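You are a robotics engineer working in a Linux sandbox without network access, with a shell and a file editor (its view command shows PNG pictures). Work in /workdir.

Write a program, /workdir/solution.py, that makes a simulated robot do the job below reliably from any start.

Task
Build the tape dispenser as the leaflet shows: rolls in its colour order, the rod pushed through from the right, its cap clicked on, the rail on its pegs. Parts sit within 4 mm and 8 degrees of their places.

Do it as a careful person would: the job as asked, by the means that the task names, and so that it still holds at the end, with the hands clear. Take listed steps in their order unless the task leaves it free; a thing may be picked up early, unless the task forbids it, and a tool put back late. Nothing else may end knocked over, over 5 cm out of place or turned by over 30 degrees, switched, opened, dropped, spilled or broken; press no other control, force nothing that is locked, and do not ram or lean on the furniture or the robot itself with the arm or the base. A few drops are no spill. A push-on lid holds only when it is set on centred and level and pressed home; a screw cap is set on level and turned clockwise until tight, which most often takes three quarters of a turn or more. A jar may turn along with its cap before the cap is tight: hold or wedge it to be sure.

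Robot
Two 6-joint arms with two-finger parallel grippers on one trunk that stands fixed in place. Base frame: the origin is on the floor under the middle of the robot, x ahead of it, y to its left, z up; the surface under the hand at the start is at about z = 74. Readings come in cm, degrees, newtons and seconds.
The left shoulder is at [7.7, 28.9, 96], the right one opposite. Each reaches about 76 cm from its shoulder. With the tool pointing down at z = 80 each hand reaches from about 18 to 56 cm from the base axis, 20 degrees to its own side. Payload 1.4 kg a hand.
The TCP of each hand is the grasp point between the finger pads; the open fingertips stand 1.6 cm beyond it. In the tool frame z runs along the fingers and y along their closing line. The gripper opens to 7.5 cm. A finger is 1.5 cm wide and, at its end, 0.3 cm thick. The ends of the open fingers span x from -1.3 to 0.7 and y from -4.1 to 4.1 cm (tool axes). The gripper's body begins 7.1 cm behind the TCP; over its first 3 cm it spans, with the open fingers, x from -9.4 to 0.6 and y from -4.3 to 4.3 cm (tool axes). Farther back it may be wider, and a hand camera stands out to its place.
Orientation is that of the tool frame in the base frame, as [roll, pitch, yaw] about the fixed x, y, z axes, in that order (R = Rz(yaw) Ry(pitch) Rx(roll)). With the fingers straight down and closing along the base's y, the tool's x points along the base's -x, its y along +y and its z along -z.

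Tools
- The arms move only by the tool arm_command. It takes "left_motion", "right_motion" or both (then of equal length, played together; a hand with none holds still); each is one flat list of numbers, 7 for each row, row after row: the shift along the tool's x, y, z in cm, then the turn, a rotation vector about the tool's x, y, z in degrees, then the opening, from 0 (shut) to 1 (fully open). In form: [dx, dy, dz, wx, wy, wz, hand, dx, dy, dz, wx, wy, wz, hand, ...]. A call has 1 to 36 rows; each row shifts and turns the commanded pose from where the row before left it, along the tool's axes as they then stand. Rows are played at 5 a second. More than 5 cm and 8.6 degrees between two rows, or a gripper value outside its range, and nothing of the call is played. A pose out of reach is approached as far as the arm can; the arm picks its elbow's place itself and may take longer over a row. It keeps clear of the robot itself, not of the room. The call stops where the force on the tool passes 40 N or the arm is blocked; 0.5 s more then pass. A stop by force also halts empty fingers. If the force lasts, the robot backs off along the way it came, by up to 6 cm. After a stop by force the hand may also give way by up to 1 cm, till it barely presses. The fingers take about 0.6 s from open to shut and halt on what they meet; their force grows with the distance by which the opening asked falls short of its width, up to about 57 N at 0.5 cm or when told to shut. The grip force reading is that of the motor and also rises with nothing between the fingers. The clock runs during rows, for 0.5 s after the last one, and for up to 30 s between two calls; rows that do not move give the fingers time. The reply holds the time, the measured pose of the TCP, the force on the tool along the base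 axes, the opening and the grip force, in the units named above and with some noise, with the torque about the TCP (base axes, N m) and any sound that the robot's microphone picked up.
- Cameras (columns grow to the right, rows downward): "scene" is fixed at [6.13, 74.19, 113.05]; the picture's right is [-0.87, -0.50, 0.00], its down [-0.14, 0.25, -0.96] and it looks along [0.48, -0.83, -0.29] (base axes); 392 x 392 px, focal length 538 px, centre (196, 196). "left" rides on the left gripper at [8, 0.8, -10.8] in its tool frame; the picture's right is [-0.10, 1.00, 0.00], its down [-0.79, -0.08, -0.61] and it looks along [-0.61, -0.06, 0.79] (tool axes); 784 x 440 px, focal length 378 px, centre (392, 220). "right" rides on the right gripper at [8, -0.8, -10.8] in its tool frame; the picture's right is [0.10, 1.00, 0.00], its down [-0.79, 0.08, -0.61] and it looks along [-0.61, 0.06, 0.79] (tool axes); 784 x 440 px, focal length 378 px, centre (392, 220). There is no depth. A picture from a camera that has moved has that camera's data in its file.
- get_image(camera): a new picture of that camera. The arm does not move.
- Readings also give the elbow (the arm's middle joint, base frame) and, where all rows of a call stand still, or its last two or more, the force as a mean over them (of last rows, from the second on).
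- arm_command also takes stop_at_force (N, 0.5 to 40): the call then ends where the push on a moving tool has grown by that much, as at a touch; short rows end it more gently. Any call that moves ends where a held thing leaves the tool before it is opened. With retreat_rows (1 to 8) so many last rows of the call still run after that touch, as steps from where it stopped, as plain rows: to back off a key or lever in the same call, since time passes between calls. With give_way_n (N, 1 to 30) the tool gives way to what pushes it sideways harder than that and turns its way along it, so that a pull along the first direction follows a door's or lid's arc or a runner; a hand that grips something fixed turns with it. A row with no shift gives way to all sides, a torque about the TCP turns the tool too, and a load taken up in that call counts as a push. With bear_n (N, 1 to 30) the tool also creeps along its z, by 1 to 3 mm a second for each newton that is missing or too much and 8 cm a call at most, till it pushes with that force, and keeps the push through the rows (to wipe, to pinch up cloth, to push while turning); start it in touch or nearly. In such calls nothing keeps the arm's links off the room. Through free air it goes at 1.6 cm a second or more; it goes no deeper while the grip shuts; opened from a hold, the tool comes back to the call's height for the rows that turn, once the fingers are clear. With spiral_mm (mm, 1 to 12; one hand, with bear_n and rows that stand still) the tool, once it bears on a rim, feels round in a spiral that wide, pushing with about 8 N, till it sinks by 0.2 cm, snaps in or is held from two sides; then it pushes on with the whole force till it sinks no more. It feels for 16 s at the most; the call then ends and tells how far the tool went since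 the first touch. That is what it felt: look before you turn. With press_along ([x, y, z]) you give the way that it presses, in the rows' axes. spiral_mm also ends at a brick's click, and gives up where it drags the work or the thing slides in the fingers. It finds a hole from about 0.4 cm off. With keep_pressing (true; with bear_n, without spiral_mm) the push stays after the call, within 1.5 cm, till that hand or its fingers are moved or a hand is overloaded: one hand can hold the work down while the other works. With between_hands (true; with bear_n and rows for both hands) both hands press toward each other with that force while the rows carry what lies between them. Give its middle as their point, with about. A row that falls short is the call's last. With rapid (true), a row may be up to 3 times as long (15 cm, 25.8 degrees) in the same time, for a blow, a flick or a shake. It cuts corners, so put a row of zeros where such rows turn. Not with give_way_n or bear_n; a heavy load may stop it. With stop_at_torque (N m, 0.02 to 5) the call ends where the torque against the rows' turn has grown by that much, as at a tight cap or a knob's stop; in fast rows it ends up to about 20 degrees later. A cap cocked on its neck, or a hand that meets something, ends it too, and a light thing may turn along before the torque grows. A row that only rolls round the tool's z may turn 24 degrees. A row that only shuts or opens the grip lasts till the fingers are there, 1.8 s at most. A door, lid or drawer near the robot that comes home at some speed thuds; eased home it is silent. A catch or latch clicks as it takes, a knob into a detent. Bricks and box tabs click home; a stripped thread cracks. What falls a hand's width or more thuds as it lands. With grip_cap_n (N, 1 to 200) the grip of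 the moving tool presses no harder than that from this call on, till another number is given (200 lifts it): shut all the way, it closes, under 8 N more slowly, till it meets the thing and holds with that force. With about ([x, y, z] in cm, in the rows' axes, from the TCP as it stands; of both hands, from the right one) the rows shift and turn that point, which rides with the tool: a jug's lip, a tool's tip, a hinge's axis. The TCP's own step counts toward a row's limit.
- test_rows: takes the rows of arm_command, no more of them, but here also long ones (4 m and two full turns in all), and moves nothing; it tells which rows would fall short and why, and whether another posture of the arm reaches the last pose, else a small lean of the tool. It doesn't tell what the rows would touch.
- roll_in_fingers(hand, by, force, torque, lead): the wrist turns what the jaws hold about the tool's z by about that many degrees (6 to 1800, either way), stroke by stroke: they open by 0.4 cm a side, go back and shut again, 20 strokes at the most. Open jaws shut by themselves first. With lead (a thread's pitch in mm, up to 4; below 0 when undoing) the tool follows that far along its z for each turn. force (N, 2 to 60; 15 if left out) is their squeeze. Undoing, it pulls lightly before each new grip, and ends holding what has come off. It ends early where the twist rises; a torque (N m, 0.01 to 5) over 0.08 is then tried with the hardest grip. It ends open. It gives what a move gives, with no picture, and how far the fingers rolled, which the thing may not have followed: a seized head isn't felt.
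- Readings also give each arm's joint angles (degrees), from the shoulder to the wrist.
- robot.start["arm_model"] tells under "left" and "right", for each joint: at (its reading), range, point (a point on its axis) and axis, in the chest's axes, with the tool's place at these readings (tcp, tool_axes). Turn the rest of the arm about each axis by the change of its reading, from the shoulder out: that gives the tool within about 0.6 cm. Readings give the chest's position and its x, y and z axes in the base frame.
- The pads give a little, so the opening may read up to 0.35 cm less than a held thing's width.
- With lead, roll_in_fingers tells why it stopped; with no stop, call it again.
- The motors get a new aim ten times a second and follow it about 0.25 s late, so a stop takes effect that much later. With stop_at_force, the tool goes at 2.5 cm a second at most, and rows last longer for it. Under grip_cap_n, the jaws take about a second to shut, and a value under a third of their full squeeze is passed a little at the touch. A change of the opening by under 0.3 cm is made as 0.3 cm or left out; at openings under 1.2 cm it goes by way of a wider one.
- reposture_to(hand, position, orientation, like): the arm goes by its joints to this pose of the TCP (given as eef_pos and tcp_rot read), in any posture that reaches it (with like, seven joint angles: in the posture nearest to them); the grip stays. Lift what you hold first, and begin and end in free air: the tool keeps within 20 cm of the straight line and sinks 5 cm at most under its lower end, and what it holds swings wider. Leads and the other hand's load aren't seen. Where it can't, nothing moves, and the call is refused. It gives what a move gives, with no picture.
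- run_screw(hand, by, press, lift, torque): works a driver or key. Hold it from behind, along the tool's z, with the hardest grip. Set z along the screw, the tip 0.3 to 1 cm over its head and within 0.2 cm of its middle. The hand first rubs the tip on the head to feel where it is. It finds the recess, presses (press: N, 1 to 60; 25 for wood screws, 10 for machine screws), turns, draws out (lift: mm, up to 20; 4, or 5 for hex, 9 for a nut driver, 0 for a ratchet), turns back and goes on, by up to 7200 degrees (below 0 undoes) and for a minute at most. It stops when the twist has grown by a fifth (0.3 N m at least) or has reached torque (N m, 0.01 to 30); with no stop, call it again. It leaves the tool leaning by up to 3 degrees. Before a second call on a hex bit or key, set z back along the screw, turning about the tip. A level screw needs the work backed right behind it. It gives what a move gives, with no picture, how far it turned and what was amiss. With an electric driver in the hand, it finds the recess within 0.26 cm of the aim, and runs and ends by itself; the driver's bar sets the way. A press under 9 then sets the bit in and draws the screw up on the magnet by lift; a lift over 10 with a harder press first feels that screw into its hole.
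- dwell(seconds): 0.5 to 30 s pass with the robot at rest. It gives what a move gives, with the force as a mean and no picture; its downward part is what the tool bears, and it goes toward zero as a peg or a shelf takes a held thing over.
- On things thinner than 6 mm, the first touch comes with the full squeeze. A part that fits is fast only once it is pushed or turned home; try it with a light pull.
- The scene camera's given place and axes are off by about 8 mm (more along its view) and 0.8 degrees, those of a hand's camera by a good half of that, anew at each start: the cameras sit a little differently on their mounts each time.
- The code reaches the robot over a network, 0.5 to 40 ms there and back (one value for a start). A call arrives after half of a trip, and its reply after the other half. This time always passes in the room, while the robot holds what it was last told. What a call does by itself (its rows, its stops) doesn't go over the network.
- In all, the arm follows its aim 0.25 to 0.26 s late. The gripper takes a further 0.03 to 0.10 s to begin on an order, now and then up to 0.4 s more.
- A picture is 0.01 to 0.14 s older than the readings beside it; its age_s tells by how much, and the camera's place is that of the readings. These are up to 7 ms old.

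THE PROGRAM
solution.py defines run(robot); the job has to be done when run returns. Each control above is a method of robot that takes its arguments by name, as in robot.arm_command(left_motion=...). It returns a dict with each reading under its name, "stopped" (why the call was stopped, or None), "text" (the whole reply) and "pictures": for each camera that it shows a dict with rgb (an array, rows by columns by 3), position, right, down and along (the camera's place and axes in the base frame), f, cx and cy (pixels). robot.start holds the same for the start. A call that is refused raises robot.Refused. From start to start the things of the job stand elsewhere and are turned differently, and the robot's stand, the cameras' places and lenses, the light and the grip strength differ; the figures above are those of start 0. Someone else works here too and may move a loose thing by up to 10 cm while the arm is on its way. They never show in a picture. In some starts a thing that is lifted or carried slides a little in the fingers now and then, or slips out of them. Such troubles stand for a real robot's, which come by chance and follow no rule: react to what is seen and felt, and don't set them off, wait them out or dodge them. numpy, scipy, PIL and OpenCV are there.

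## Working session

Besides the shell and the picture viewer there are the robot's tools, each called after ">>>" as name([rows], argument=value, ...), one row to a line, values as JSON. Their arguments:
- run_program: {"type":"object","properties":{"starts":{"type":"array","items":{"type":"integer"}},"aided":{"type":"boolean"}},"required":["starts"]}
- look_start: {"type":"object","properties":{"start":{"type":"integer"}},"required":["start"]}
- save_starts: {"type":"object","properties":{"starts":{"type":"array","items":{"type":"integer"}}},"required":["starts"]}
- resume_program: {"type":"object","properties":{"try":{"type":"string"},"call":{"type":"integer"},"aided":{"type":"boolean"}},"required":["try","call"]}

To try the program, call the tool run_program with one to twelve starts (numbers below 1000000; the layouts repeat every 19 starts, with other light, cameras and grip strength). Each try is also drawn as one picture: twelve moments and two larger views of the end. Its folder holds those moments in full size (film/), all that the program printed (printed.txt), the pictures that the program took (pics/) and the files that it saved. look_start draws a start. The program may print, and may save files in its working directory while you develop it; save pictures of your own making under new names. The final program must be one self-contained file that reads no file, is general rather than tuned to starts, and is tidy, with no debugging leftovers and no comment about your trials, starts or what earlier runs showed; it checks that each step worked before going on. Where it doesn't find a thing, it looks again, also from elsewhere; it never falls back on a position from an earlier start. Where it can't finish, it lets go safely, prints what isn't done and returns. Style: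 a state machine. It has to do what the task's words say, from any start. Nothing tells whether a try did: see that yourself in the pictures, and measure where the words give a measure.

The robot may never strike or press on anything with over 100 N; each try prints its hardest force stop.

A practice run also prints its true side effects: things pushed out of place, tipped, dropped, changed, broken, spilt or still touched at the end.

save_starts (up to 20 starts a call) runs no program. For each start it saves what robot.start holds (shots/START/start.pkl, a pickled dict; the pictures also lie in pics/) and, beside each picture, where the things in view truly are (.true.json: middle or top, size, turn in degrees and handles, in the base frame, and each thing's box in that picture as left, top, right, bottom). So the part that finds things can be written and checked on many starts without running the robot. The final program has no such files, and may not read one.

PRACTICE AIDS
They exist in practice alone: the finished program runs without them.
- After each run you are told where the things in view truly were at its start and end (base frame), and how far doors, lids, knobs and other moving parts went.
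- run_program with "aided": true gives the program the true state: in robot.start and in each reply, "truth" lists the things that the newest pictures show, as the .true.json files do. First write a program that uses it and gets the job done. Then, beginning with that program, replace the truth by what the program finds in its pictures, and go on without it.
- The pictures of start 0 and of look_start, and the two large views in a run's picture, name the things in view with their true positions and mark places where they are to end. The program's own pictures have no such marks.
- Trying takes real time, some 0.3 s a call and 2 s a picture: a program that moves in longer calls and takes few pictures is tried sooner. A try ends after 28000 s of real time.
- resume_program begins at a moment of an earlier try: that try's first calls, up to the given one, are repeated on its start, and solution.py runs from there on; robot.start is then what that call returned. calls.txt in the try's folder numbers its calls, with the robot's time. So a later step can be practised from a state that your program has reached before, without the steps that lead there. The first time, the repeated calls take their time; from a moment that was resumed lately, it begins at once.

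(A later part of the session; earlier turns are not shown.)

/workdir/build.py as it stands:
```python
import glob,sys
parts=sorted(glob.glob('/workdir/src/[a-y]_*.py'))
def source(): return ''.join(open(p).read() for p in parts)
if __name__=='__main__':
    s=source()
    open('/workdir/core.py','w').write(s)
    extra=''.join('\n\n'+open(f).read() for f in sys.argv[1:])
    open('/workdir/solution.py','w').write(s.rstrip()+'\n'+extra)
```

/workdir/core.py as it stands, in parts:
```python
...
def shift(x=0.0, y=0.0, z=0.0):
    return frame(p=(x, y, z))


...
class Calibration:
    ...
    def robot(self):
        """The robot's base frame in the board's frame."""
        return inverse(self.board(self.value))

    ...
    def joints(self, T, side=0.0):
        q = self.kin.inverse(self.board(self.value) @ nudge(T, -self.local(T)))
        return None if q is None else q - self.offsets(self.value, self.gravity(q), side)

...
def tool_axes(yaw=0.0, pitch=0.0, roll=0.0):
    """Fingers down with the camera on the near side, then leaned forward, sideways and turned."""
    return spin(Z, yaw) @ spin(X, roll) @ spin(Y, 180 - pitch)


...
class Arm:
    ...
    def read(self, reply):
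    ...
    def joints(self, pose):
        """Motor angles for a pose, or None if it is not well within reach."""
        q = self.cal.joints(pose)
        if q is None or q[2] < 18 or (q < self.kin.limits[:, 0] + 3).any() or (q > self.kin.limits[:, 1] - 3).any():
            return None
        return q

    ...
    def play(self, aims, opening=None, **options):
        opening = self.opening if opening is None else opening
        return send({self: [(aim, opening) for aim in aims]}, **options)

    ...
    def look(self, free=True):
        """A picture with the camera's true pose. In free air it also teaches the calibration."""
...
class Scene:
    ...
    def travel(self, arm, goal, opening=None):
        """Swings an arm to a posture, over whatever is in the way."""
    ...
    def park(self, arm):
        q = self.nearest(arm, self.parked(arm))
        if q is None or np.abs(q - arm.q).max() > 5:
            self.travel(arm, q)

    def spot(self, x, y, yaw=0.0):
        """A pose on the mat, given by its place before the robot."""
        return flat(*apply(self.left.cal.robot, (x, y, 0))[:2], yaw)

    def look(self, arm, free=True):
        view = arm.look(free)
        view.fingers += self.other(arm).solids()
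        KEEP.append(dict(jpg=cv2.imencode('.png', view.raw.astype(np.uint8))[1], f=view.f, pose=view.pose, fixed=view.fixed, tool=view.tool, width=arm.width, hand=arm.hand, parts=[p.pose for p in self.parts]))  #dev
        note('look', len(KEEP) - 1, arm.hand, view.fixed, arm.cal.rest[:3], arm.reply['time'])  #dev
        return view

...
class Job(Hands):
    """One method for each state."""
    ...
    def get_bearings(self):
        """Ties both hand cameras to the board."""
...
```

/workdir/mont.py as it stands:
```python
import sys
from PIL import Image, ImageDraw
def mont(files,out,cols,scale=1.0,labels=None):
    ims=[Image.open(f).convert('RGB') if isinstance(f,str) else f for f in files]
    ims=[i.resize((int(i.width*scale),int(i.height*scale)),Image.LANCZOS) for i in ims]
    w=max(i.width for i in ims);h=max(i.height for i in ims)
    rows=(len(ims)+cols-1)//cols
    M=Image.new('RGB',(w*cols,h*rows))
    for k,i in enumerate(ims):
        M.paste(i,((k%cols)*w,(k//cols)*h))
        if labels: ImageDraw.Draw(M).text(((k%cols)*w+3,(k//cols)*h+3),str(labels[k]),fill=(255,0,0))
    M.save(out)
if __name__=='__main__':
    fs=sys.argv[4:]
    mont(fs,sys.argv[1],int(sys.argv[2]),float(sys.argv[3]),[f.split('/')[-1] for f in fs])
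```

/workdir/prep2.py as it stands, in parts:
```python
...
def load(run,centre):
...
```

```bash
cd /workdir && cat src/e_parts.py src/g_find.py src/h_scene.py
```

```text
# ---------------------------------------------------------------- the hand and the parts

OPEN = 7.5
FINGER_BACK = [(0.57, 0.3, 1.45), (0.57, 0.36, 0.92), (0.57, 0.6, -0.18), (0.57, 0.73, -0.88), (0.57, 0.95, -1.58),
               (0.57, 1.4, -2.58), (0.57, 1.8, -3.58), (0.57, 2.2, -4.58), (0.57, 2.42, -5.08)]
FINGER_BLADE = [(-0.68, 0.03, 1.5), (-1.08, 0.05, 1.12), (-1.53, 0.06, 0.59), (-2.18, 0.08, -0.03),
                (-2.73, 0.11, -0.73), (-3.38, 0.15, -1.38), (-4.08, 0.2, -2.23)]
FINGER = [[(x, y, z) for z, far, thick in levels for x, y in ((0.6, 0), (0.6, thick), (far, 0), (far, 0.3))]
          for levels in ([(1.6, -0.55, 0.3), (-1.2, -3.3, 0.8)], [(-1.2, -3.3, 0.8), (-5.2, -7.0, 2.5), (-7.1, -9.4, 2.6)])]
FINGER_SOLIDS = {side: [Solid(np.array(points) * [1, side, 1]) for points in FINGER] for side in (1, -1)}
PALM = Solid(box((-9.4, 0.65), (-5.6, 5.6), (-10.5, -6.5)))
WRIST = Solid(apply(shift(x=-4.4) @ spin(X, 90), drum(3.8, -22, -10, 8)))
FOREARM = Solid(box((-26, 4), (-4, 4), (-5, 5)))
CAMERA = Solid(np.vstack([box((7.0, 10.2), (-2, 2), (-13.4, -10)), box((-2,), (-1, 1), (-13.4, -11.5))]))


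def finger_solids(tool, width):
    return [(solid, tool @ shift(y=side * width / 2)) for side in (1, -1) for solid in FINGER_SOLIDS[side]]


def hand_solids(tool, width):
    return finger_solids(tool, width) + [(PALM, tool), (WRIST, tool), (CAMERA, tool)]


def finger_outline(width):
    borders = []
    for side in (1, -1):
        back, blade = (np.array(path) * [1, side, 1] + side * width / 2 * Y for path in (FINGER_BACK, FINGER_BLADE))
        borders += [(back[::-side], X), (blade[::side], -side * Y)]
    return Shape("dark", [PALM.points - 9 * Z], borders=borders, spacing=0.15)


def rectangle(x, y, z):
    return closed(np.array([(-x, -y, z), (x, -y, z), (x, y, z), (-x, y, z)], float))


def bores(radius, half, sides=(1, -1)):
    return [(closed(ring(radius, side * half)[::side]), side * Y) for side in sides]


# Every part's frame has y along the rod and z up, as the part sits in the finished dispenser.
DECK, PITCH, AXIS_X, AXIS_Z, PEG_X, PEG_Y = 2.6, 3.42, 1.2, 5.1, -3.6, 7.5
SLOTS = PITCH * (2.5 - np.arange(6))
CRADLES = PITCH * (2 - np.arange(5))


def base_shape():
    wings = [[(AXIS_X + side * x, y + d, DECK + z) for x, z in ((0.9, 0), (2.25, 1.25), (2.47, 1.0), (1.5, 0))
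              for d in (-1.25, 1.25)] for y in CRADLES for side in (1, -1)]
    pegs = [box((PEG_X - 0.3, PEG_X + 0.3), (y - 0.3, y + 0.3), (DECK, 4.1)) for y in (PEG_Y, -PEG_Y)]
    borders = [(rectangle(4.8, 10.0, DECK - 0.02), Z), ([(-1.75, -8.7, DECK), (-1.75, 8.7, DECK)], Z)]
    borders += [([(AXIS_X - 0.8 * side, y + 0.35 * side, DECK), (AXIS_X + 0.8 * side, y + 0.35 * side, DECK)], Z)
                for y in SLOTS for side in (1, -1)]
    return Shape("white", [box((-4.8, 4.8), (-10, 10), (0, DECK))] + wings + pegs, borders=borders)


def divider_shape():
    corner = 1.4 * np.array([(np.cos(a), np.sin(a)) for a in np.radians(np.arange(0, 91, 18))]) + (1.4, 2.3)
    body = [(side * x, y, z) for x, z in [*corner, (2.8, -3.7)] for side in (1, -1) for y in (-0.25, 0.25)]
    return Shape("wood", [body], outlined=[0], borders=bores(0.6, 0.25), spacing=0.15)


def roll_shape(colour):
    return Shape(colour, [drum(2.2, -1.25, 1.25, 32)], outlined=[0], borders=bores(1.67, 1.25), spacing=0.2)


BASE, DIVIDER = base_shape(), divider_shape()
CAP = Shape("red", [drum(1.2, -1.1, 1.1)], outlined=[0], borders=bores(0.5, 1.1, [-1, -1]), spacing=0.1)
RAIL = Shape("wood", [box((-0.7, 0.7), (-9, 9), (-1.3, 1.3)), box((-0.15, 0.15), (-8.8, 8.8), (1.3, 1.7))], outlined=[0])
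ROD = Shape(("red", "white"), [drum(1.2, -10.7, -8.7), np.vstack([drum(0.38, -8.7, 10.1, 12), ring(0.1, 10.7, 12)]) + 0.17 * Z],
            outlined=[0, 1], spacing=0.2)
ROLL_COLOURS = ("pink", "yellow", "green", "blue", "purple")

# The ways in which each part can rest: its pose over the mat, the turns to try, and the error of such a guess.
HALF_TURN, FULL_TURN = np.arange(0, 180, 5), np.arange(0, 360, 5)
BASE_RESTS = [(shift(), HALF_TURN, (0.7, 0.7, 0, 0, 0, 4))]
DIVIDER_RESTS = [(shift(z=3.7), (0,), (0.8, 0.4, 0.03, 0.5, 0, 2)),
                 (shift(z=3.7), HALF_TURN[::3], (0.5, 0.4, 0.03, 1, 0, 6)),
                 (shift(z=0.25) @ spin(X, 90), FULL_TURN[::3], (0.4, 0.03, 0.4, 1, 8, 1))]
ROLL_RESTS = [(shift(z=2.4), (0,), (0.8, 0.4, 0.08, 0, 0, 3)),
              (shift(z=2.3), HALF_TURN[::3], (0.5, 0.4, 0.1, 0, 0, 9)),
              (shift(z=1.25) @ spin(X, 90), (0,), (0.4, 0.05, 0.4, 1, 0, 1))]
CAP_RESTS = [(shift(z=1.3), FULL_TURN[:18:3], (0.4, 0.4, 0.1, 0, 0, 12)),
             (shift(z=1.1) @ spin(X, 90), (0,), (0.4, 0.03, 0.4, 0, 0, 0))]
ROD_RESTS = [(shift(z=1.3), FULL_TURN, (0.5, 0.7, 0.3, 1.5, 0, 3))]
RAIL_RESTS = [(shift(z=1.3), HALF_TURN, (0.5, 0.7, 0, 0, 0, 3)),
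              (shift(z=0.7) @ spin(Y, 90), FULL_TURN, (0, 0.7, 0.5, 3, 0, 0))]


class Part:
    """A part and what is known of it: its pose on the board and, once built in, its seat on the base.

    Twins are the turns that leave it the same; guises those that leave its outline the same.
    """

    def __init__(self, name, shape, rests, twins=(), guises=(), rack=None):
        self.name, self.shape, self.rests, self.rack = name, shape, rests, rack
        self.twins, self.guises = [shift(), *twins], [shift(), *guises]
        self.pose, self.spread, self.seat = None, None, None


# ---------------------------------------------------------------- finding things

CELL = 0.5


def occupancy(views, points, colour):
    """For each point: it has that colour in the pictures that see it, and none shows the mat behind it."""
    total, count, empty = np.zeros((3, len(points)), np.float32)
    for view in views:
        uv = view.project(points)
        seen = sample(view.clear(), uv) * ((points - view.pose[:3, 3]) @ view.pose[:3, 2] > 3)
        total += seen * sample(view.map(colour), uv)
        empty = np.maximum(empty, seen * sample(view.map("mat"), uv))
        count += seen
    return total / np.maximum(count, 1) * (1 - empty)


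def template(shape, rest):
    """Weighted probes (point, colour, weight) inside and round a shape that lies in a resting pose."""
    probes = []
    for solid, colour in zip(shape.solids, shape.colours):
        points = apply(rest, solid.points)
        low, high = points.min(0), points.max(0)
        xs, ys, zs = (np.linspace(a, b, 2 * int(np.clip((b - a) / 0.7, 1, max(2, min((b - a) / 1.5, 7)))) + 1)[1::2] for a, b in zip(low, high))
        inside = box(xs, ys, zs)
        inside[:, :2] += (inside[:, :2] - (low + high)[:2] / 2) * 0.1
        zs = zs[len(zs) // 2:]
        around = np.vstack([box((low[0] - 1, high[0] + 1), ys, zs), box(xs, (low[1] - 1, high[1] + 1), zs)])
        probes += [(p, colour, 1 / len(inside)) for p in inside] + [(p, colour, -0.8 / len(around)) for p in around]
    return probes


def candidates(views, shape, rest, yaws, count, taken):
    """The likeliest poses of a shape that rests somewhere on the board, best first."""
    xs, ys = (np.arange(-half + CELL, half, CELL) for half in BOARD)
    plane, layers, pad = box(xs, ys, (0,)), {}, 30
    probes = template(shape, rest)
    for point, colour, _ in probes:
        key = colour, round(point[2] / CELL)
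        if key not in layers:
            layers[key] = np.pad(occupancy(views, plane + key[1] * CELL * Z, colour).reshape(len(xs), len(ys)), pad)
    scores = np.zeros((len(yaws), len(xs), len(ys)), np.float32)
    for score, yaw in zip(scores, yaws):
        cells = np.rint(apply(spin(Z, yaw), [p for p, _, _ in probes]) / CELL).astype(int)
        for (i, j, k), (_, colour, weight) in zip(cells + [pad, pad, 0], probes):
            score += weight / len(shape.colours) * layers[colour, k][i:i + len(xs), j:j + len(ys)]
    best, found = scores.max(0), []
    for solid, pose in taken:
        corners = (apply(pose, solid.points)[:, 1::-1] - (ys[0], xs[0])) / CELL
        cv2.fillConvexPoly(best, cv2.convexHull(np.rint(corners).astype(np.int32)), 0)
    while len(found) < count and best.max() > 0.15:
        i, j = np.unravel_index(best.argmax(), best.shape)
        found.append(flat(xs[i], ys[j], yaws[scores[:, i, j].argmax()]) @ rest)
        best[max(i - 3, 0):i + 4, max(j - 3, 0):j + 4] = 0
    return found


def leaflet_orders(view):
    """The colour orders, left to right, of the rows of five rolls that the leaflet shows in a picture."""
    u, v = np.meshgrid(np.arange(view.size[0]), np.arange(view.size[1]))
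    ground = view.onto(np.c_[u.ravel(), v.ravel()], 0).reshape(*u.shape, 3)
    paper = cv2.blur(view.map("white"), (61, 61)) > 0.25
    region = (ground[..., 0] > BOARD[0] + 3) & paper & (view.clear() > 0)
    patches = []
    for colour in ROLL_COLOURS:
        mask = cv2.morphologyEx(((view.map(colour) > 0.5) & region).astype(np.uint8), cv2.MORPH_CLOSE, square(3))
        _, _, stats, centres = cv2.connectedComponentsWithStats(cv2.morphologyEx(mask, cv2.MORPH_OPEN, square(3)))
        patches.append([centres[i + 1] for i in np.argsort(-stats[1:, 4])[:5] if stats[i + 1, 4] > 25])
    orders = []
    for row in map(np.array, itertools.product(*patches)):
        if np.ptp(row, axis=0).max() < 160:
            rays = view.rays(row) @ view.pose[:3, :3].T
            order = np.argsort(-np.arctan2(rays[:, 1], rays[:, 0]))
            steps = np.diff(row[order], axis=0)
            if np.linalg.norm(steps - steps.mean(0), axis=1).max() < 0.4 * np.linalg.norm(steps.mean(0)):
                orders.append(tuple(ROLL_COLOURS[i] for i in order))
    return orders


# ---------------------------------------------------------------- the scene

LEAFLET = Solid([(x + 0.25 * z, y, z) for x in (19.5, 32) for y in (-32, 30) for z in (-1, 29)])
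BESIDE = [Solid(box((-17, 32), (side * 47, side * 75), (-1, 4))) for side in (1, -1)]
TRUNK = [Solid(box((-20, 13), (-45, 45), (60, 89))), Solid(box((-20, 10), (-45, 45), (89, 105)))]


def lowest(bodies):
    return min(apply(T, solid.points)[:, 2].min() for solid, T in bodies)


def highest(bodies):
    return max(apply(T, solid.points)[:, 2].max() for solid, T in bodies)


class Scene:
    """Both arms and what is known of the things round them."""

    def __init__(self, robot):
        self.left, self.right = self.arms = Arm(robot, "left"), Arm(robot, "right")
        self.racks = []
        self.base = Part("base", BASE, BASE_RESTS, guises=[spin(Z, 180)])
        self.rolls = [Part(colour + " roll", roll_shape(colour), ROLL_RESTS, [spin(Z, 180)], rack=(2.4, 2.8, 1.3))
                      for colour in ROLL_COLOURS]
        self.rod = Part("rod", ROD, ROD_RESTS, rack=(1.0, 8.0, 1.4))
        self.cap = Part("cap", CAP, CAP_RESTS, guises=[spin(Z, a) for a in (90, 180, 270)], rack=(1.3, 1.3, 0.7))
        self.dividers = [Part("divider", DIVIDER, DIVIDER_RESTS, [spin(Z, 180)], rack=(3.2, 0.9, 1.1)) for _ in SLOTS]
        self.rail = Part("rail", RAIL, RAIL_RESTS, [spin(Z, 180)])
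        self.parts = [self.base, *self.rolls, self.rod, self.cap, *self.dividers, self.rail]

    def other(self, arm):
        return self.right if arm is self.left else self.left

    def bodies(self, without=(), racks=True):
        """The solids of all parts whose place is known, and of the racks."""
        return [body for part in self.parts if part.pose is not None and part not in without
                for body in part.shape.at(part.pose)] + self.racks * racks

    def room(self, arm, q, width=None, load=None, alone=False, enough=2.0):
        """The clearance of an arm in a posture, with its load or with a given (part, hold)."""
        part, hold = load or (arm.load, arm.hold)
        *hand, forearm = arm.solids(q, width)
        hand += part.shape.at(arm.cal.pose(q, arm.slack) @ hold) if part else []
        fixed = [(solid, np.eye(4)) for solid in (LEAFLET, *BESIDE)]
        least = clearance(hand + [forearm], self.bodies([part]) + fixed, min(lowest(hand), enough))
        if not alone:
            least = clearance(hand + [forearm], self.other(arm).solids(), least + 2) - 2
        return clearance(hand, [(solid, arm.cal.robot) for solid in TRUNK], least + 1.5) - 1.5

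    def height(self, arm, q):
        """How far the fingers or their load are over the mat."""
        tool = arm.cal.pose(q, arm.slack)
        return lowest(finger_solids(tool, arm.width) + (arm.load.shape.at(tool @ arm.hold) if arm.load else []))

    def passable(self, arm, route, width):
        """Whether the swings from posture to posture keep clear, and high except near their two ends."""
        ends = [(arm.kin.forward(q)[:3, 3], self.room(arm, q, width), self.height(arm, q)) for q in (route[0], route[-1])]
        for a, b in zip(route, route[1:]):
            far, angle = apart(arm.kin.forward(a), arm.kin.forward(b))
            for s in np.linspace(0, 1, int(far / 1.5 + angle / 6) + 3)[1:]:
                q, need, high = a + s * (b - a), 1.5, 9.5
                for tip, room, height in ends:
                    away = arm.kin.forward(q)[:3, 3] - tip
                    need = min(need, room - 0.25 + 0.15 * np.linalg.norm(away))
                    high = min(high, height - 2.5 + np.linalg.norm(away[:2]))
                if self.height(arm, q) < high or self.room(arm, q, width, enough=need + 0.1) < need:
                    return False
        return True

    def nearest(self, arm, pose):
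        """A posture in free air at this pose, or as near to it as the arm reaches."""
        easy = apply(arm.cal.robot, (31, 26 * arm.side, 93))
        for s in np.linspace(0, 1, 11):
            q = arm.joints(frame(pose[:3, :3], pose[:3, 3] + s * (easy - pose[:3, 3])))
            if q is not None and self.room(arm, q) > 1.5:
                return q
        return None

    def travel(self, arm, goal, opening=None):
        """Swings an arm to a posture, over whatever is in the way."""
        if goal is None:
            raise Trouble("a pose is out of reach")
        width = max(arm.width, opening or 0)
        here, there = arm.pose, arm.cal.pose(goal, arm.slack)
        routes = [[]]
        for height in (10.5, 14, 18):
            up, over = (self.nearest(arm, shift(z=max(height - self.height(arm, q), 0)) @ T)
                        for q, T in ((arm.q, here), (goal, there)))
            routes += [[up], [over], [up, over]]
        routes += [[up, self.nearest(arm, self.parked(arm)), over]]
        for route in routes:
            if all(q is not None for q in route) and self.passable(arm, [arm.q, *route, goal], width):
                stopped = arm.swing(*route, goal, opening=opening)
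                if stopped:
                    raise Trouble("the %s arm was stopped on its way: %s" % (arm.hand, stopped))
                return
        raise Trouble("the %s arm has no clear way" % arm.hand)

    def parked(self, arm):
        return arm.cal.robot @ shift(27, 36 * arm.side, 96) @ tool_axes(-30 * arm.side)

    def park(self, arm):
        q = self.nearest(arm, self.parked(arm))
        if q is None or np.abs(q - arm.q).max() > 5:
            self.travel(arm, q)

    def spot(self, x, y, yaw=0.0):
        """A pose on the mat, given by its place before the robot."""
        return flat(*apply(self.left.cal.robot, (x, y, 0))[:2], yaw)

    def look(self, arm, free=True):
        view = arm.look(free)
        view.fingers += self.other(arm).solids()
        KEEP.append(dict(jpg=cv2.imencode('.png', view.raw.astype(np.uint8))[1], f=view.f, pose=view.pose, fixed=view.fixed, tool=view.tool, width=arm.width, hand=arm.hand, parts=[p.pose for p in self.parts]))  #dev
        note('look', len(KEEP) - 1, arm.hand, view.fixed, arm.cal.rest[:3], arm.reply['time'])  #dev
        return view

    def fit(self, part, expected, spread, views):
        return Fit(part.shape, expected, spread, views, self.bodies([part]))

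    def set_base(self, pose):
        self.base.pose = pose
        for part in self.parts:
            if part.seat is not None:
                part.pose = pose @ part.seat

    def best_guise(self, part, guess, spread, views):
        return max((self.fit(part, guess @ guise, spread, views) for guise in part.guises),
                   key=lambda fit: (fit.support - 0.6) * fit.count if fit.support > 0.6 else fit.support - 0.6)

    def search(self, views):
        """Finds in these pictures the parts whose place is not known; each find explains what it hides."""
        fresh = []
        for threshold in (0.75, 0.62, 0.55, 0.5):
            for shape in dict.fromkeys(part.shape for part in self.parts if part.pose is None):
                fresh += self.search_shape(shape, views, threshold)
        for part in fresh:
            part.pose = self.fit(part, part.pose, np.array(part.spread) / 2, views).pose

    def search_shape(self, shape, views, threshold):
        missing = [part for part in self.parts if part.shape is shape and part.pose is None]
        found, finds, part = [], [], missing[0]
        for unusual, (rest, yaws, spread) in enumerate(part.rests):
            for guess in candidates(views, shape, rest, yaws, (2 if unusual else 3) * len(missing) + 1, self.bodies(racks=False)):
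                fit = self.best_guise(part, guess, spread, views)
                found += [(fit.support - 0.08 * bool(unusual), fit.pose, spread)] * (fit.count > 50)
        for support, pose, spread in sorted(found, key=lambda item: -item[0]):
            if missing and support > threshold and clearance(shape.at(pose), self.bodies(racks=False), 0) > -0.2:
                finds.append(missing.pop())
                finds[-1].pose, finds[-1].spread = pose, spread
                note("found", part.name, pose[:3, 3], round(yaw_of(pose), 1), support, threshold)  #dev
        return finds
```

```bash
cd /workdir && cat src/i_hands.py src/j_job.py x4.py kv.py lg.sh t24.py
```

```text
# ---------------------------------------------------------------- handling parts

Grasp = collections.namedtuple("Grasp", "cost arm tool width opening")


def pinch(point, bite, yaw, pitch, roll=0.0):
    """The tool's pose with the middle of its pads, so far behind the fingertips, at a point."""
    return shift(*point) @ spin(Y, -roll) @ tool_axes(yaw, pitch) @ shift(0.48 * bite, 0, bite - 1.6)


class Hands(Scene):
    """Taking, carrying and setting down."""

    def effort(self, grasp, pose):
        q = grasp.arm.joints(pose @ grasp.tool)
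        high = grasp.arm.joints(shift(z=4) @ pose @ grasp.tool)
        return np.inf if q is None or high is None else grasp.arm.strain(q) + grasp.arm.strain(high)

    def fits_round(self, grasp, pose):
        """Whether the open hand has room round a part that lies at this pose."""
        q = grasp.arm.joints(pose @ grasp.tool)
        return self.room(grasp.arm, q, grasp.opening, alone=True, enough=0.5) > 0.08

    def choose(self, part, grasps, goals):
        """The easiest grasp that serves where the part lies and at all the goals."""
        later = [grasp.cost + sum(self.effort(grasp, goal) for goal in goals) for grasp in grasps]
        options = [(cost + self.effort(grasp, part.pose @ twin), grasp, part.pose @ twin)
                   for cost, grasp in zip(later, grasps) if cost < np.inf for twin in part.twins]
        for cost, grasp, pose in sorted(options, key=lambda option: option[0]):
            if cost < np.inf and self.fits_round(grasp, pose):
                part.pose = pose
                note("chose", part.name, grasp.arm.hand, cost, grasp.cost)  #dev
                return grasp
        raise Trouble("no hand can take the %s as it lies" % part.name)

    def relocate(self, part, views):
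        """Corrects the pose of a part that is about where it was thought to be."""
        fit = self.fit(part, part.pose, part.spread, views)
        note("relocate", part.name, difference(part.pose, fit.pose) * [1, 1, 1, 57, 57, 57], fit.support, fit.count)  #dev
        if fit.support < 0.5:
            raise Trouble("the %s is not where it was" % part.name)
        if part is self.base:
            self.set_base(fit.pose)
        part.pose = fit.pose

    def take(self, part, grasp, force, lift):
        arm = grasp.arm
        self.park(self.other(arm))
        rise = shift(z=highest(part.shape.at(part.pose)) + 1.5 - lowest(finger_solids(part.pose @ grasp.tool, 0)))
        for _ in range(3):
            self.travel(arm, arm.joints(rise @ part.pose @ grasp.tool), grasp.opening)
            self.relocate(part, [self.look(arm)])
            if apart(arm.pose, rise @ part.pose @ grasp.tool)[0] < 2:
                break
        tool = part.pose @ grasp.tool
        arm.trim(rise @ tool, 0.15)
        arm.line(tool, free=False)
        note("line", difference(tool, arm.pose) * [1, 1, 1, 57, 57, 57])  #dev
        miss = difference(tool, arm.pose)
        note("at grasp", miss * [1, 1, 1, 57, 57, 57])  #dev
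        if np.linalg.norm(miss[:3]) > 0.5:
            arm.line(rise @ tool)
            raise Trouble("the fingers did not get round the %s" % part.name)
        arm.grip(0, force)
        arm.load, arm.hold, arm.grasp = part, inverse(grasp.tool), grasp
        note("gripped", arm.width, arm.squeeze, difference(tool, arm.pose) * [1, 1, 1, 57, 57, 57])  #dev
        self.check_grip(arm)
        arm.lag.doubt(0.5)
        arm.line(shift(z=lift) @ tool)
        arm.trim(shift(z=lift) @ tool, 0.4)
        note("lifted", arm.width, difference(shift(z=lift) @ tool, arm.pose) * [1, 1, 1, 57, 57, 57], arm.reply[arm.hand + "_wrist_force"])  #dev
        self.check_grip(arm)

    def check_grip(self, arm):
        arm.load.pose = arm.pose @ arm.hold
        if not -0.55 < arm.width - arm.grasp.width < 0.35:
            raise Trouble("the %s is not in the fingers" % arm.load.name)

    def let_go(self, arm, rise):
        """Opens the fingers a little and draws the hand up."""
        arm.load.pose = arm.pose @ arm.hold
        arm.play([arm.q + arm.lag.at(0)])
        arm.grip(arm.grasp.opening)
        arm.lag.doubt(0.5)
        arm.load = None
        arm.line(shift(z=rise) @ arm.pose)

    def sight_load(self, arm, view):
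        """Corrects how the load sits in the fingers."""
        fit = self.fit(arm.load, view.tool @ arm.hold, (0.25, 0.3, 0.3, 4, 2, 2), [view])
        note("hold", difference(view.tool @ arm.hold, fit.pose) * [1, 1, 1, 57, 57, 57], fit.support, fit.count, fit.error)  #dev
        if fit.support < 0.5:
            raise Trouble("the %s does not show in the fingers" % arm.load.name)
        arm.hold, arm.load.pose = inverse(view.tool) @ fit.pose, fit.pose

    def poise(self, arm, seat, points, tolerance):
        """Brings the load by eye to a pose on the base, until these points of it are right across the way in."""
        for _ in range(6):
            self.check_grip(arm)
            view = self.look(arm)
            self.sight_load(arm, view)
            self.relocate(self.base, [view])
            miss = apply(inverse(seat) @ inverse(self.base.pose) @ arm.load.pose, points) - points
            note("poise", miss.ravel())  #dev
            if (np.abs(miss) < tolerance).all():
                return
            arm.trim(self.base.pose @ seat @ inverse(arm.hold), 0.05)
        raise Trouble("the %s cannot be held steady over its place" % arm.load.name)

    def carriage(self, part, grasp, goal):
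        """The lowest clear way of a part to a goal on the mat, as a list of its poses."""
        arm, way = grasp.arm, goal[:3, 3] - part.pose[:3, 3]
        short = wrap(yaw_of(goal @ inverse(part.pose)))
        for height, angle in itertools.product((2.2, 3.2, 4.8, 6.4, 9.2), (short, short - np.copysign(360, short))):
            steps = np.r_[0, eased(int(max(np.linalg.norm(way) / 1.2, abs(angle) / 4)) + 3)]
            poses = [nudge(part.pose, np.r_[s * way + height * Z, np.radians(s * angle) * Z]) for s in steps]
            path = [arm.joints(pose @ grasp.tool) for pose in poses]
            if all(q is not None for q in path) and np.abs(np.diff(path, axis=0)).max() < 15 and all(
                    self.room(arm, q, grasp.width, (part, inverse(grasp.tool)), True, 1.4) > 1.3 for q in path[::2]):
                return poses
        return None

    def free_spots(self, part, xs, ys, yaws, gap):
        rest = part.rests[0][0]
        poses = [self.spot(x, y, yaw) @ rest for x, y, yaw in itertools.product(xs, ys, yaws)]
        others = self.bodies([part]) + [(LEAFLET, np.eye(4))]
        return [pose for pose in poses if (np.abs(apply(pose, part.shape.points)[:, :2]) < BOARD + 0.5).all()
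                and clearance(part.shape.at(pose)[:1], others, gap) >= gap]

    def convey(self, part, grasps, goals, force):
        """Carries a part to the cheapest (cost, pose) goal, or to a stop from where another grasp gets there."""
        def efforts(pose):
            return np.array([grasp.cost / 2 + self.effort(grasp, pose) for grasp in grasps])

        def stops():
            onward = np.min([cost for cost, _ in ends], axis=0)
            for pose in self.free_spots(part, range(28, 46, 3), range(-10, 20, 4), range(0, 360, 30), 1.2):
                there = efforts(pose)
                yield there + (there + onward).min() + 0.03 * apart(pose, goals[0][1])[0], pose

        here, ends = efforts(part.pose), [(cost + efforts(pose), pose) for cost, pose in goals]
        for targets in (ends, stops()):
            options = [(cost, grasp, pose) for costs, pose in targets for cost, grasp in zip(here + costs, grasps) if cost < np.inf]
            for cost, grasp, goal in sorted(options, key=lambda option: option[0])[:25]:
                poses = self.fits_round(grasp, part.pose) and self.carriage(part, grasp, goal)
                if poses:
                    note("convey", part.name, grasp.arm.hand, cost, grasp.cost, grasp.width, goal[:3, 3], yaw_of(goal), poses[0][2, 3])  #dev
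                    return self.carry(part, grasp, poses, goal, force)
        raise Trouble("there is no way to carry the %s" % part.name)

    def carry(self, part, grasp, poses, goal, force):
        arm, unloaded = grasp.arm, grasp.arm.lag.at(0)
        self.take(part, grasp, force, poses[0][2, 3] - part.pose[2, 3])
        arm.follow(arm.through([pose @ grasp.tool for pose in poses]))
        self.check_grip(arm)
        arm.trim(poses[-1] @ grasp.tool, 0.3)
        arm.line(goal @ grasp.tool, free=False)
        arm.lag.value[:, 0] = unloaded
        note("down", difference(goal @ grasp.tool, arm.pose) * [1, 1, 1, 57, 57, 57])  #dev
        self.let_go(arm, 4)
        part.pose = goal
        self.relocate(part, [self.look(arm)])


# ---------------------------------------------------------------- the job

class Job(Hands):
    """One method for each state."""

    def __init__(self, robot):
        super().__init__(robot)
        self.start, self.order = robot.start, None

    def get_bearings(self):
        """Ties both hand cameras to the board."""
        for arm in self.arms:
            arm.find_mount(View(self.start["pictures"][arm.hand]))
        self.lookouts = []
        for arm in self.arms:
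            for x, y, yaw, pitch in ((26, 26, 0, -5), (27, 34, 0, -5), (27, 18, 10, 0), (32, 38, 0, 0), (30, 42, -20, 0)):
                pose = shift(x, y * arm.side, 99) @ tool_axes(yaw * arm.side, pitch)
                arm.swing(arm.kin.inverse(pose), opening=0 if arm.mount is not None else OPEN)
                view = self.look(arm)
                if view.fixed:
                    self.lookouts.append(view)
                    break
            else:
                raise Trouble("the %s camera does not find the board" % arm.hand)

    def survey(self):
        views, self.lookouts = self.lookouts, []
        for arm in self.arms:
            self.park(arm)
        for arm in self.arms:
            for x, y, yaw, pitch in ((26, 26, 0, -5), (32, 42, -90, -5), (33, 18, -90, 0), (25, 8, -15, 0))[bool(self.order is None):]:
                pose = shift(self.spot(x, 0)[0, 3], y * arm.side, 20) @ tool_axes(yaw * arm.side, pitch)
                self.travel(arm, self.nearest(arm, pose), 0)
                views.append(self.look(arm))
            self.park(arm)
        views = [view for view in views if view.fixed]
        for part in self.parts:
            if part.pose is not None and part.seat is None:
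                try:
                    self.relocate(part, views)
                except Trouble:
                    part.pose = None
        self.search(views)
        for part in self.parts:
            if part.pose is None:
                raise Trouble("the %s is not to be seen" % part.name)
            if part.rack and self.order is None:
                x, y, z = part.rack
                self.racks.append((Solid(box((-x, x), (-y, y), (0, z))), flat(*part.pose[:2, 3], yaw_of(part.pose))))
        readings = collections.Counter(order for view in views for order in leaflet_orders(view))
        note(readings)  #dev
        self.order = self.order or readings.most_common(1)[0][0]

    def site_cost(self, pose):
        """How ill a place suits the work on the base."""
        x, y, _ = apply(inverse(self.left.cal.robot), pose[:3, 3])
        block = BASE.at(pose)[:1]
        room = clearance(block, self.bodies([self.base, self.rail]), 2.5)
        blocked = clearance(block, RAIL.at(self.rail.pose)) < 2.5
        return ((x - 32) / 4) ** 2 + ((y - 1) / 3) ** 2 + (yaw_of(pose) / 4) ** 2 + (2.5 - room) ** 3 + 1.5 * blocked

    def place_base(self):
        """Brings the base square before the robot with its pegs in front; tells whether it is there."""
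        sites = [self.spot(x, y) for x in range(28, 40) for y in range(-4, 8)]
        costs = [self.site_cost(site) for site in sites]
        site = sites[np.argmin(costs)]
        good = self.site_cost(self.base.pose) < min(costs) + 1.2
        block = BASE.at(self.base.pose if good else site)[:1]
        note("site", site[:3, 3], min(costs), self.site_cost(self.base.pose))  #dev
        if clearance(block, RAIL.at(self.rail.pose)) < (1.8 if good else 2.5):
            spots = self.free_spots(self.rail, range(22, 46, 2), range(-30, 40, 4), (0, 180), 3.5)
            goals = [(0.03 * sum(apart(pose, self.rail.pose) * np.array([1, 0.1])) + 0.1 * max(pose[0, 3] - site[0, 3], 0), pose)
                     for pose in spots if clearance(block, RAIL.at(pose), 4) >= 3.5]
            self.convey(self.rail, self.rail_grasps(), sorted(goals, key=lambda goal: goal[0])[:30], 30)
        elif not good:
            self.convey(self.base, self.base_grasps(), [(0, site)], 200)
        else:
            return True

    def base_grasps(self):
        across = [Grasp(abs(y) / 3 + pitch / 60, arm, pinch((AXIS_X, y, DECK + 0.45), 0, yaw, pitch), 4.94, 6.6)
                  for arm in self.arms for y in CRADLES[1:4] for yaw in (90, -90) for pitch in (0, 20, 35)]
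        along = [Grasp(1.5 + pitch / 60, arm, pinch((-0.4, 0, DECK + 0.45), 0, yaw, pitch), 2.5, 3.0)
                 for arm in self.arms for yaw in (0, 180) for pitch in (0, 20, 35)]
        return across + along

    def rail_grasps(self):
        return [Grasp(abs(pitch - 10) / 60, arm, pinch((0, 0, 0.0), 0, yaw, pitch), 1.4, 3.2)
                for arm in self.arms for yaw in (90, -90) for pitch in (-10, 10, 30)]

    def set_divider(self):
        slot = min(y for y in SLOTS if not any(d.seat is not None and abs(d.seat[1, 3] - y) < 1 for d in self.dividers))
        part = min((d for d in self.dividers if d.seat is None), key=lambda d: d.pose[1, 3])
        seat = shift(AXIS_X, slot, AXIS_Z)
        over = shift(z=2.9) @ seat
        grasps = [Grasp(abs(pitch - 20) / 30, self.left, pinch((0, 0, 0.5), 0, -90, pitch), 5.6, 7.0) for pitch in (5, 20)]
        grasp = self.choose(part, grasps, [self.base.pose @ seat])
        arm = grasp.arm
        self.take(part, grasp, 30, 2.5)
        self.travel(arm, arm.joints(self.base.pose @ shift(z=0.5) @ over @ grasp.tool))
        self.poise(arm, over, box((-2.8, 2.8), (0,), (-3.7, 0)), (0.08, 0.06, 0.3))
        goal = self.base.pose @ seat @ inverse(arm.hold)
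        arm.line(shift(z=-0.15) @ goal, 2.5, free=False)
        note("inserted", difference(goal, arm.pose) * [1, 1, 1, 57, 57, 57], arm.reply[arm.hand + "_wrist_force"])  #dev
        self.let_go(arm, 5)
        view = self.look(arm)
        self.relocate(self.base, [view])
        fit = self.fit(part, self.base.pose @ seat, (0.1, 0.2, 0.6, 4, 2, 2), [view])
        note("seated", difference(self.base.pose @ seat, fit.pose) * [1, 1, 1, 57, 57, 57], fit.support)  #dev
        part.pose, part.seat = fit.pose, inverse(self.base.pose) @ fit.pose


import pickle,traceback
def run(robot):
    J=Job(robot)
    try:
        J.get_bearings();J.survey()
        for k in range(6):
            try:
                if J.place_base(): break
            except Trouble as e:
                note('TROUBLE',e);J.survey()
        for k in range(3): J.set_divider()
    except Exception: print(traceback.format_exc()[-400:])
    open('log.txt','w').write('\n'.join(LOG));pickle.dump(KEEP,open('keep.pkl','wb'));pickle.dump(TRACE,open('trace.pkl','wb'))
from dbg import *
import sys,glob
class R: start=pickle.load(open('/workdir/shots/0/start.pkl','rb'))
def keep(run):
    d=glob.glob('/workdir/runs/%s*'%run)[0];return pickle.load(open(d+'/keep.pkl','rb'))
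def kview(k):
    v=View(dict(rgb=cv2.imdecode(k['jpg'],1),f=k['f'],cx=392,cy=220,right=[1,0,0],down=[0,1,0],along=[0,0,1],position=[0,0,0]))
    v.stand(k['tool'],inverse(k['tool'])@k['pose'],k['width']);v.fixed=k['fixed'];return v
def scene(k):
    S=Scene(R)
    for p,T in zip(S.parts,k['parts']): p.pose=T
    return S
def draw(k,zoom=1,crop=None,S=None):
    v=kview(k);S=S or scene(k)
    im=cv2.resize(v.raw.astype(np.uint8),None,fx=zoom,fy=zoom,interpolation=cv2.INTER_CUBIC)
    for p in S.parts:
        if p.pose is None: continue
        pts,n,o=p.shape.edges(v,p.pose,S.bodies([p]))
        for q in v.project(apply(p.pose,pts))[::2 if zoom<2 else 1]: cv2.circle(im,(int(round((q[0]*zoom-.5)*16)),int(round((q[1]*zoom-.5)*16))),12,(0,255,0),-1,cv2.LINE_AA,4)
    if crop: im=im[int(crop[1]*zoom):int(crop[3]*zoom),int(crop[0]*zoom):int(crop[2]*zoom)]
    return Image.fromarray(im)
if __name__=='__main__':
    K=keep(sys.argv[1]);raw='raw' in sys.argv;idx=[int(a) for a in sys.argv[4:] if a!='raw']
    mont([Image.fromarray(kview(K[i]).raw.astype(np.uint8)) if raw else draw(K[i]) for i in idx],'/workdir/v/a.png',int(sys.argv[2]),float(sys.argv[3]),idx)
#!/bin/bash
# compact log: trims joined on one line
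grep -v '^found' /workdir/runs/$1*/log.txt | awk '/^  trim/{printf "t(%s,%s) ",$2,$3;next}{print}' | sed 's/  */ /g;s/\[ /[/g;s/0\.\([0-9]\)/.\1/g' | cut -c1-${2:-210}
from dbg import *
import sys,glob
T=pickle.load(open(glob.glob('runs/%s*'%sys.argv[1])[0]+'/trace.pkl','rb'))
print(T[-1]['text'][:900])
for h in('left','right'):
    D=[t for t in T if t['hand']==h]
    E=np.array([t['aims'][-1]-t['q'] for t in D])
    tau=np.array([np.degrees(t['J']).T@np.r_[np.array(t['f'])/100,t['t']] for t in D])
    print(h,len(D))
    for j in range(6):
        A=np.c_[np.radians(E[:,j]),np.ones(len(E))];c=np.linalg.lstsq(A,-tau[:,j],rcond=None)[0];r=A@c+tau[:,j]
        print(' j%d k=%.1f Nm/rad, zero at %.2f deg, rms %.3f (of %.3f)'%(j+1,c[0],-np.degrees(c[1]/c[0]),r.std(),tau[:,j].std()))
for t in T[-20:]:
    print(len(t['aims']),t['aims'][-1]-t['q'],t['bias'],(t['J']@(t['aims'][-1]-t['bias']-t['q']))[:3])
```

View /workdir/start0/pics/000_scene.png

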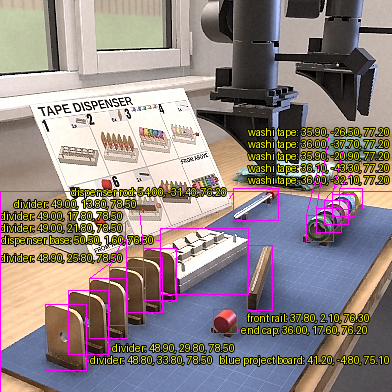

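```bash
cd /workdir && ./lg.sh 015_start11 200 | tail -50
```

```text
look 3 left True [.05 .01 .06] 18.90
look 4 left True [.08 0. -.07] 23.60
look 5 right True [-.01 .01 -0. ] 31.70
look 6 right True [.01 -.02 -.02] 35.60
look 7 right True [.03 0. -.02] 4.30
Counter({('pink', 'yellow', 'green', 'blue', 'purple'): 5, ('green', 'purple', 'pink', 'blue', 'yellow'): 1})
site [-.7 -1.23 0. ] .57 4.69
convey base left .00 .00 4.94 [-.7 -1.23 0. ] -.00 2.20
look 8 left True [.01 .01 .02] 59.20
relocate base [-.06 -.04 0. 0. 0. -.02] 1.00 216
t(.57,.80) t(.04,.52) line [-.12 -.02 -.08 -.07 .16 .37]
at grasp [-.12 -.02 -.08 -.07 .16 .37]
gripped 4.56 49.50 [-.09 -.09 -.12 -.21 .03 .27]
t(2.12,1.54) t(.81,1.23) t(.22,.50) lifted 4.56 [-.2 .06 -.05 .09 .48 -.04] [4.4, -4.7, -7.7]
t(.17,.22) down [-.07 -.12 .39 -.87 -.39 .1 ]
look 9 left True [.05 .15 -.01] 76.50
relocate base [-.04 -.06 0. 0. 0. .18] 1.00 218
site [-.5 -1.28 0. ] .61 .64
chose divider left .00 .00
look 10 left True [-.03 .01 .16] 81.40
relocate divider [-.02 -.01 -.03 .05 -0. .76] .98 122
t(.23,.94) t(.23,.15) t(.13,.31) line [.02 -.1 .35 -.34 .11 .07]
at grasp [.02 -.1 .35 -.34 .11 .07]
gripped 5.54 29.20 [-.05 -.16 .18 -.39 .13 .07]
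t(.32,.52) lifted 5.54 [-.22 -.08 -.22 -.38 .33 .1 ] [.4, -.4, -2.2]
look 11 left True [.02 .01 -.04] 96.00
hold [0. -.05 -.02 -.3 -.25 -.26] .99 151 [.01 .04 .03 .4 .29 .47]
relocate base [-.05 .03 0. 0. 0. .39] 1.00 84
poise [.23 .39 .25 .17 .34 .25 .23 .34 .34 .17 .29 .34]
t(.44,1.35) t(.06,.33) t(.13,.40) t(.11,.10) t(.10,.19) look 12 left True [0. .17 -.05] 102.80
hold [0. -.02 -.02 .15 -.01 -.02] .96 152 [.01 .04 .03 .39 .29 .47]
relocate base [.02 .01 0. 0. 0. -.11] 1.00 87
poise [-.25 .52 -.11 -.24 .47 -.11 -.25 .52 -.13 -.24 .47 -.13]
t(.51,.79) t(.28,.44) t(.17,.46) t(.22,.43) t(.04,.16) look 13 left True [.05 -.06 .07] 108.30
hold [-0. .01 .01 -.1 -.05 0. ] .97 152 [.01 .04 .03 .39 .3 .48]
relocate base [-.01 -.02 0. 0. 0. .07] 1.00 85
poise [.15 -.24 .13 .12 -.21 .13 .15 -.25 .17 .12 -.23 .17]
t(.28,.58) t(.12,.24) t(.03,.20) look 14 left True [-.03 .09 -.12] 111.10
hold [0. -.01 -0. .08 .05 .06] .99 152 [.01 .04 .03 .39 .3 .48]
relocate base [0. .02 0. 0. 0. -.04] 1.00 87
poise [-.17 .22 -.26 -.14 .18 -.26 -.17 .24 -.31 -.14 .2 -.31]
t(.35,.75) t(.19,.25) t(.08,.18) t(.17,.27) t(.24,.43) look 15 left True [0. .04 -.01] 117.90
hold [-.01 .01 -.02 .94 -.06 -.01] .99 152 [.01 .04 .03 .41 .31 .49]
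relocate base [-.01 -.02 0. 0. 0. .06] .99 81
poise [.07 -.02 .12 .05 -.06 .12 .07 -.03 .15 .05 -.07 .15]
t(.18,.80) t(.14,.23) t(.13,.08) t(.11,.10) t(.17,.21) look 16 left True [.07 -.02 .01] 124.60
hold [0. -.03 -.03 .8 -.04 -.17] .97 152 [.01 .04 .03 .42 .32 .54]
relocate base [0. -0. 0. 0. 0. -.01] 1.00 82
poise [.22 -.15 -.06 .2 -.19 -.06 .22 -.15 -.04 .2 -.2 -.04]
t(.30,.76) t(.16,.30) t(.10,.17) t(.23,.34) t(.16,.42) 
```

```bash
cd /workdir && cat > t25.py <<'E'
from dbg import *
import sys,glob
T=pickle.load(open(glob.glob('runs/%s*'%sys.argv[1])[0]+'/trace.pkl','rb'))
a,b=int(sys.argv[2]),int(sys.argv[3])
print(len(T))
prev=None
for i,t in list(enumerate(T))[a:b]:
    if prev is not None:
        print(i,len(t['aims']),'da',t['aims'][-1]-prev['aims'][-1],'dq',t['q']-prev['q'],'e',t['aims'][-1]-t['q'])
    prev=t
print(T[-1]['bias'].T, T[-1]['q']);print(T[-1]['J'])
E
python3 t25.py 015 -34 1000 | sed 's/  */ /g;s/\[ /[/g;s/0\.\([0-9]\)/.\1/g'
```

```text
57
24 20 da [-4.93 -12.96 17.99 -5.51 -2.07 -41.05] dq [-4.29 -14.44 16.81 -4.86 -19.15 -4.35] e [-.35 .56 .55 -.26 -.67 -.55]
25 4 da [-.3 0. .34 -.21 -.27 1.53] dq [-.39 .12 .81 -.53 -.37 .65] e [-.26 .45 .08 .07 -.58 .33]
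26 4 da [.66 0. -1.92 1.51 0. -0. ] dq [.17 .06 -1.14 .95 -.18 .02] e [.23 .39 -.7 .63 -.4 .31]
27 9 da [.04 5.55 6.15 -11.26 1.04 .06] dq [.12 5.14 5.11 -9.97 .15 .11] e [.16 .8 .35 -.66 .49 .26]
28 1 da [0. 0. 0. 0. 0. 0.] dq [.1 .11 .32 -.44 .1 .1 ] e [.06 .69 .03 -.22 .38 .16]
29 5 da [-.29 -4.37 -2.85 5.64 .38 -.49] dq [-.34 -2.88 -1.99 4.64 .04 -.15] e [.1 -.8 -.83 .78 .72 -.18]
30 30 da [42.45 11.51 -2.93 -2.1 7.33 43.71] dq [42.58 10. -21.83 -1.32 7.83 43.18] e [-.03 .71 .07 -0. .22 .35]
31 4 da [-.57 .47 .45 -.66 -2.38 .74] dq [-.41 .57 .31 -.41 -1.67 .66] e [-.19 .61 .22 -.25 -.49 .43]
32 4 da [.82 -1.78 .11 -.18 1.32 .12] dq [.3 -.22 .19 -.21 .33 .33] e [.33 -.95 .14 -.22 .49 .22]
33 4 da [-0. -.09 -1.39 .02 .19 -.81] dq [.08 .03 -.16 -.26 .2 -.22] e [.25 -1.06 -1.1 .06 .48 -.37]
34 4 da [-.74 -.07 -.25 .9 -.02 -.17] dq [-.33 -.06 -.36 .15 .03 -.25] e [-.15 -1.07 -.99 .82 .43 -.28]
35 4 da [.77 -.03 1.62 .26 0. 0. ] dq [.39 -.33 .77 .49 .27 .08] e [.22 -.77 -.14 .58 .15 -.36]
36 4 da [.08 2.07 -1.91 -1.34 -1.08 .05] dq [.03 .61 -1.39 -.56 -.39 -.15] e [.27 .69 -.66 -.19 -.54 -.17]
37 4 da [-0. -1.88 1.59 1.05 -.07 .83] dq [.02 -.14 .64 .6 -.32 .34] e [.24 -1.05 .28 .26 -.28 .32]
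38 4 da [0. .05 .08 -1.14 1.26 -0. ] dq [.08 -.19 .33 -.5 .68 .24] e [.17 -.81 .02 -.38 .3 .08]
39 4 da [-.68 1.76 -1.39 -.03 -1.19 -.81] dq [-.32 .12 -.53 -.15 -.28 -.46] e [-.2 .82 -.83 -.27 -.61 -.27]
40 4 da [-.1 .18 1.45 1.08 -.04 .86] dq [-.08 .36 .31 .32 -.33 .27] e [-.22 .65 .31 .49 -.33 .32]
41 4 da [.01 -1.98 .11 .05 1.17 0. ] dq [-.05 -.08 -.02 .25 .32 -.07] e [-.16 -1.25 .44 .29 .51 .4 ]
42 4 da [.68 -.41 -.02 -1.04 -.05 -.95] dq [.26 -.83 .72 -.79 .22 -.13] e [.25 -.83 -.3 .05 .25 -.43]
43 4 da [-.7 2.11 -1.55 .93 -1.08 -.1 ] dq [-.26 .21 -.54 .17 -.3 -.11] e [-.19 1.08 -1.3 .81 -.53 -.41]
44 4 da [.71 .2 -.2 .17 -.09 .01] dq [.33 .75 -.94 .51 -.1 -.23] e [.19 .53 -.57 .47 -.52 -.17]
45 4 da [-.72 -2.21 1.57 -.85 .01 .78] dq [-.36 -.26 .72 -.16 -.25 .26] e [-.18 -1.43 .29 -.23 -.26 .35]
46 4 da [.7 -.25 .08 -.09 1.03 -.02] dq [.32 -.46 .1 -.28 .38 .06] e [.2 -1.22 .28 -.03 .39 .26]
47 4 da [-.96 -.44 1.16 -1.13 -1.77 0. ] dq [-.42 -.4 .89 -.65 -.81 .12] e [-.34 -1.25 .55 -.51 -.57 .15]
48 4 da [-.09 0. .17 -.24 -.04 -.79] dq [-.14 -.29 .58 -.48 -.09 -.37] e [-.28 -.96 .14 -.27 -.52 -.27]
49 4 da [0. 2.04 -1.38 .81 0. 0. ] dq [0. .09 .04 -.1 -.05 .09] e [-.28 .99 -1.28 .63 -.47 -.36]
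50 4 da [0. .28 -.35 .15 1.06 .07] dq [-.08 .28 -.33 .29 .2 -.22] e [-.21 .99 -1.29 .5 .38 -.07]
51 4 da [.7 .07 -.11 -.87 -0. .83] dq [.34 .31 -.45 -.32 .13 .51] e [.15 .75 -.94 -.05 .25 .24]
52 4 da [-.94 -3. 2.9 -1.04 -1.58 0. ] dq [-.34 -1.11 1.62 -.62 -.73 .18] e [-.46 -1.13 .33 -.47 -.6 .06]
53 4 da [-.12 0. .12 -.24 -.06 -.77] dq [-.28 -.1 .17 -.19 -.18 -.41] e [-.3 -1.03 .28 -.52 -.48 -.29]
54 4 da [.78 2.15 0. -.08 1.08 0. ] dq [.33 .32 .45 -.86 .3 -.22] e [.14 .8 -.16 .26 .3 -.07]
55 4 da [.02 -2.18 -1.45 1.21 -1.05 .84] dq [-.02 -.15 -.68 1.12 -.4 .19] e [.18 -1.22 -.94 .35 -.34 .58]
56 4 da [.03 2.12 1.47 -.94 1.09 .22] dq [.08 .14 .36 -.5 .35 .45] e [.14 .77 .16 -.1 .39 .36]
[[-.07 -.21 -.32 .13 .01 .18]
 [.24 .99 .63 .31 .42 .34]] [5.55 33.95 89.86 37.89 76.85 -34.52]
[[-.62 -.12 -.36 -.27 .23 -.08]
 [-.48 .15 .44 .32 .18 -0. ]
 [-0. -.74 -.49 -.07 -.02 0. ]
 [0. .01 .01 .01 .01 -0. ]
 [0. .01 .01 .01 -.01 .01]
 [-.02 0. -0. -0. .01 .02]]
```

```bash
cd /workdir && cat > x5.py <<'E'
import pickle,traceback
def run(robot):
    J=Job(robot);D=[];P=[]
    try:
        J.get_bearings()
        arm=J.left
        J.park(J.right)
        J.travel(arm,arm.joints(shift(J.spot(33,0)[0,3],J.spot(33,6)[1,3],14)@tool_axes(-90,10)),0)
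        J.look(arm)
        def rec(tag,pic=False):
            d=dict(tag=tag,aim=arm.aim.copy(),q=arm.q.copy(),time=arm.reply['time'],pos=arm.reply['left_eef_pos'],rot=arm.reply['left_tcp_rot'],ja=arm.reply['left_joint angles'],f=arm.reply['left_wrist_force'],t=arm.reply['left_ft_torque'],guess=arm.pose,pic=None)
            if pic:
                d['pic']=robot.get_image(camera='left')['pictures']['left']
            D.append(d)
        def dwell(s):
            arm.read(robot.dwell(seconds=s))
        S=np.array([1,1,-1,1,1,1.])
        a=arm.aim.copy()
        arm.play([a+S*k for k in (1,2,3)]);rec('step',1)
        for k in range(6): dwell(.5);rec('dwell')
        dwell(3);rec('dwell3');dwell(10);rec('dwell10',1)
        F=np.array([.4,1,1,.7,.7,.6])
        for sign in(-1,1):
            for k in range(36):
                arm.play([arm.aim+sign*.12*S*F]);rec('ramp',k%2)
        pickle.dump(dict(D=D,mount=arm.mount,start={k:v for k,v in robot.start.items() if k!='pictures'},cal=arm.cal.value),open('id.pkl','wb'))
    except Exception: print(traceback.format_exc()[-600:])
E
python3 build.py x5.py
```

```text
(no output)
```

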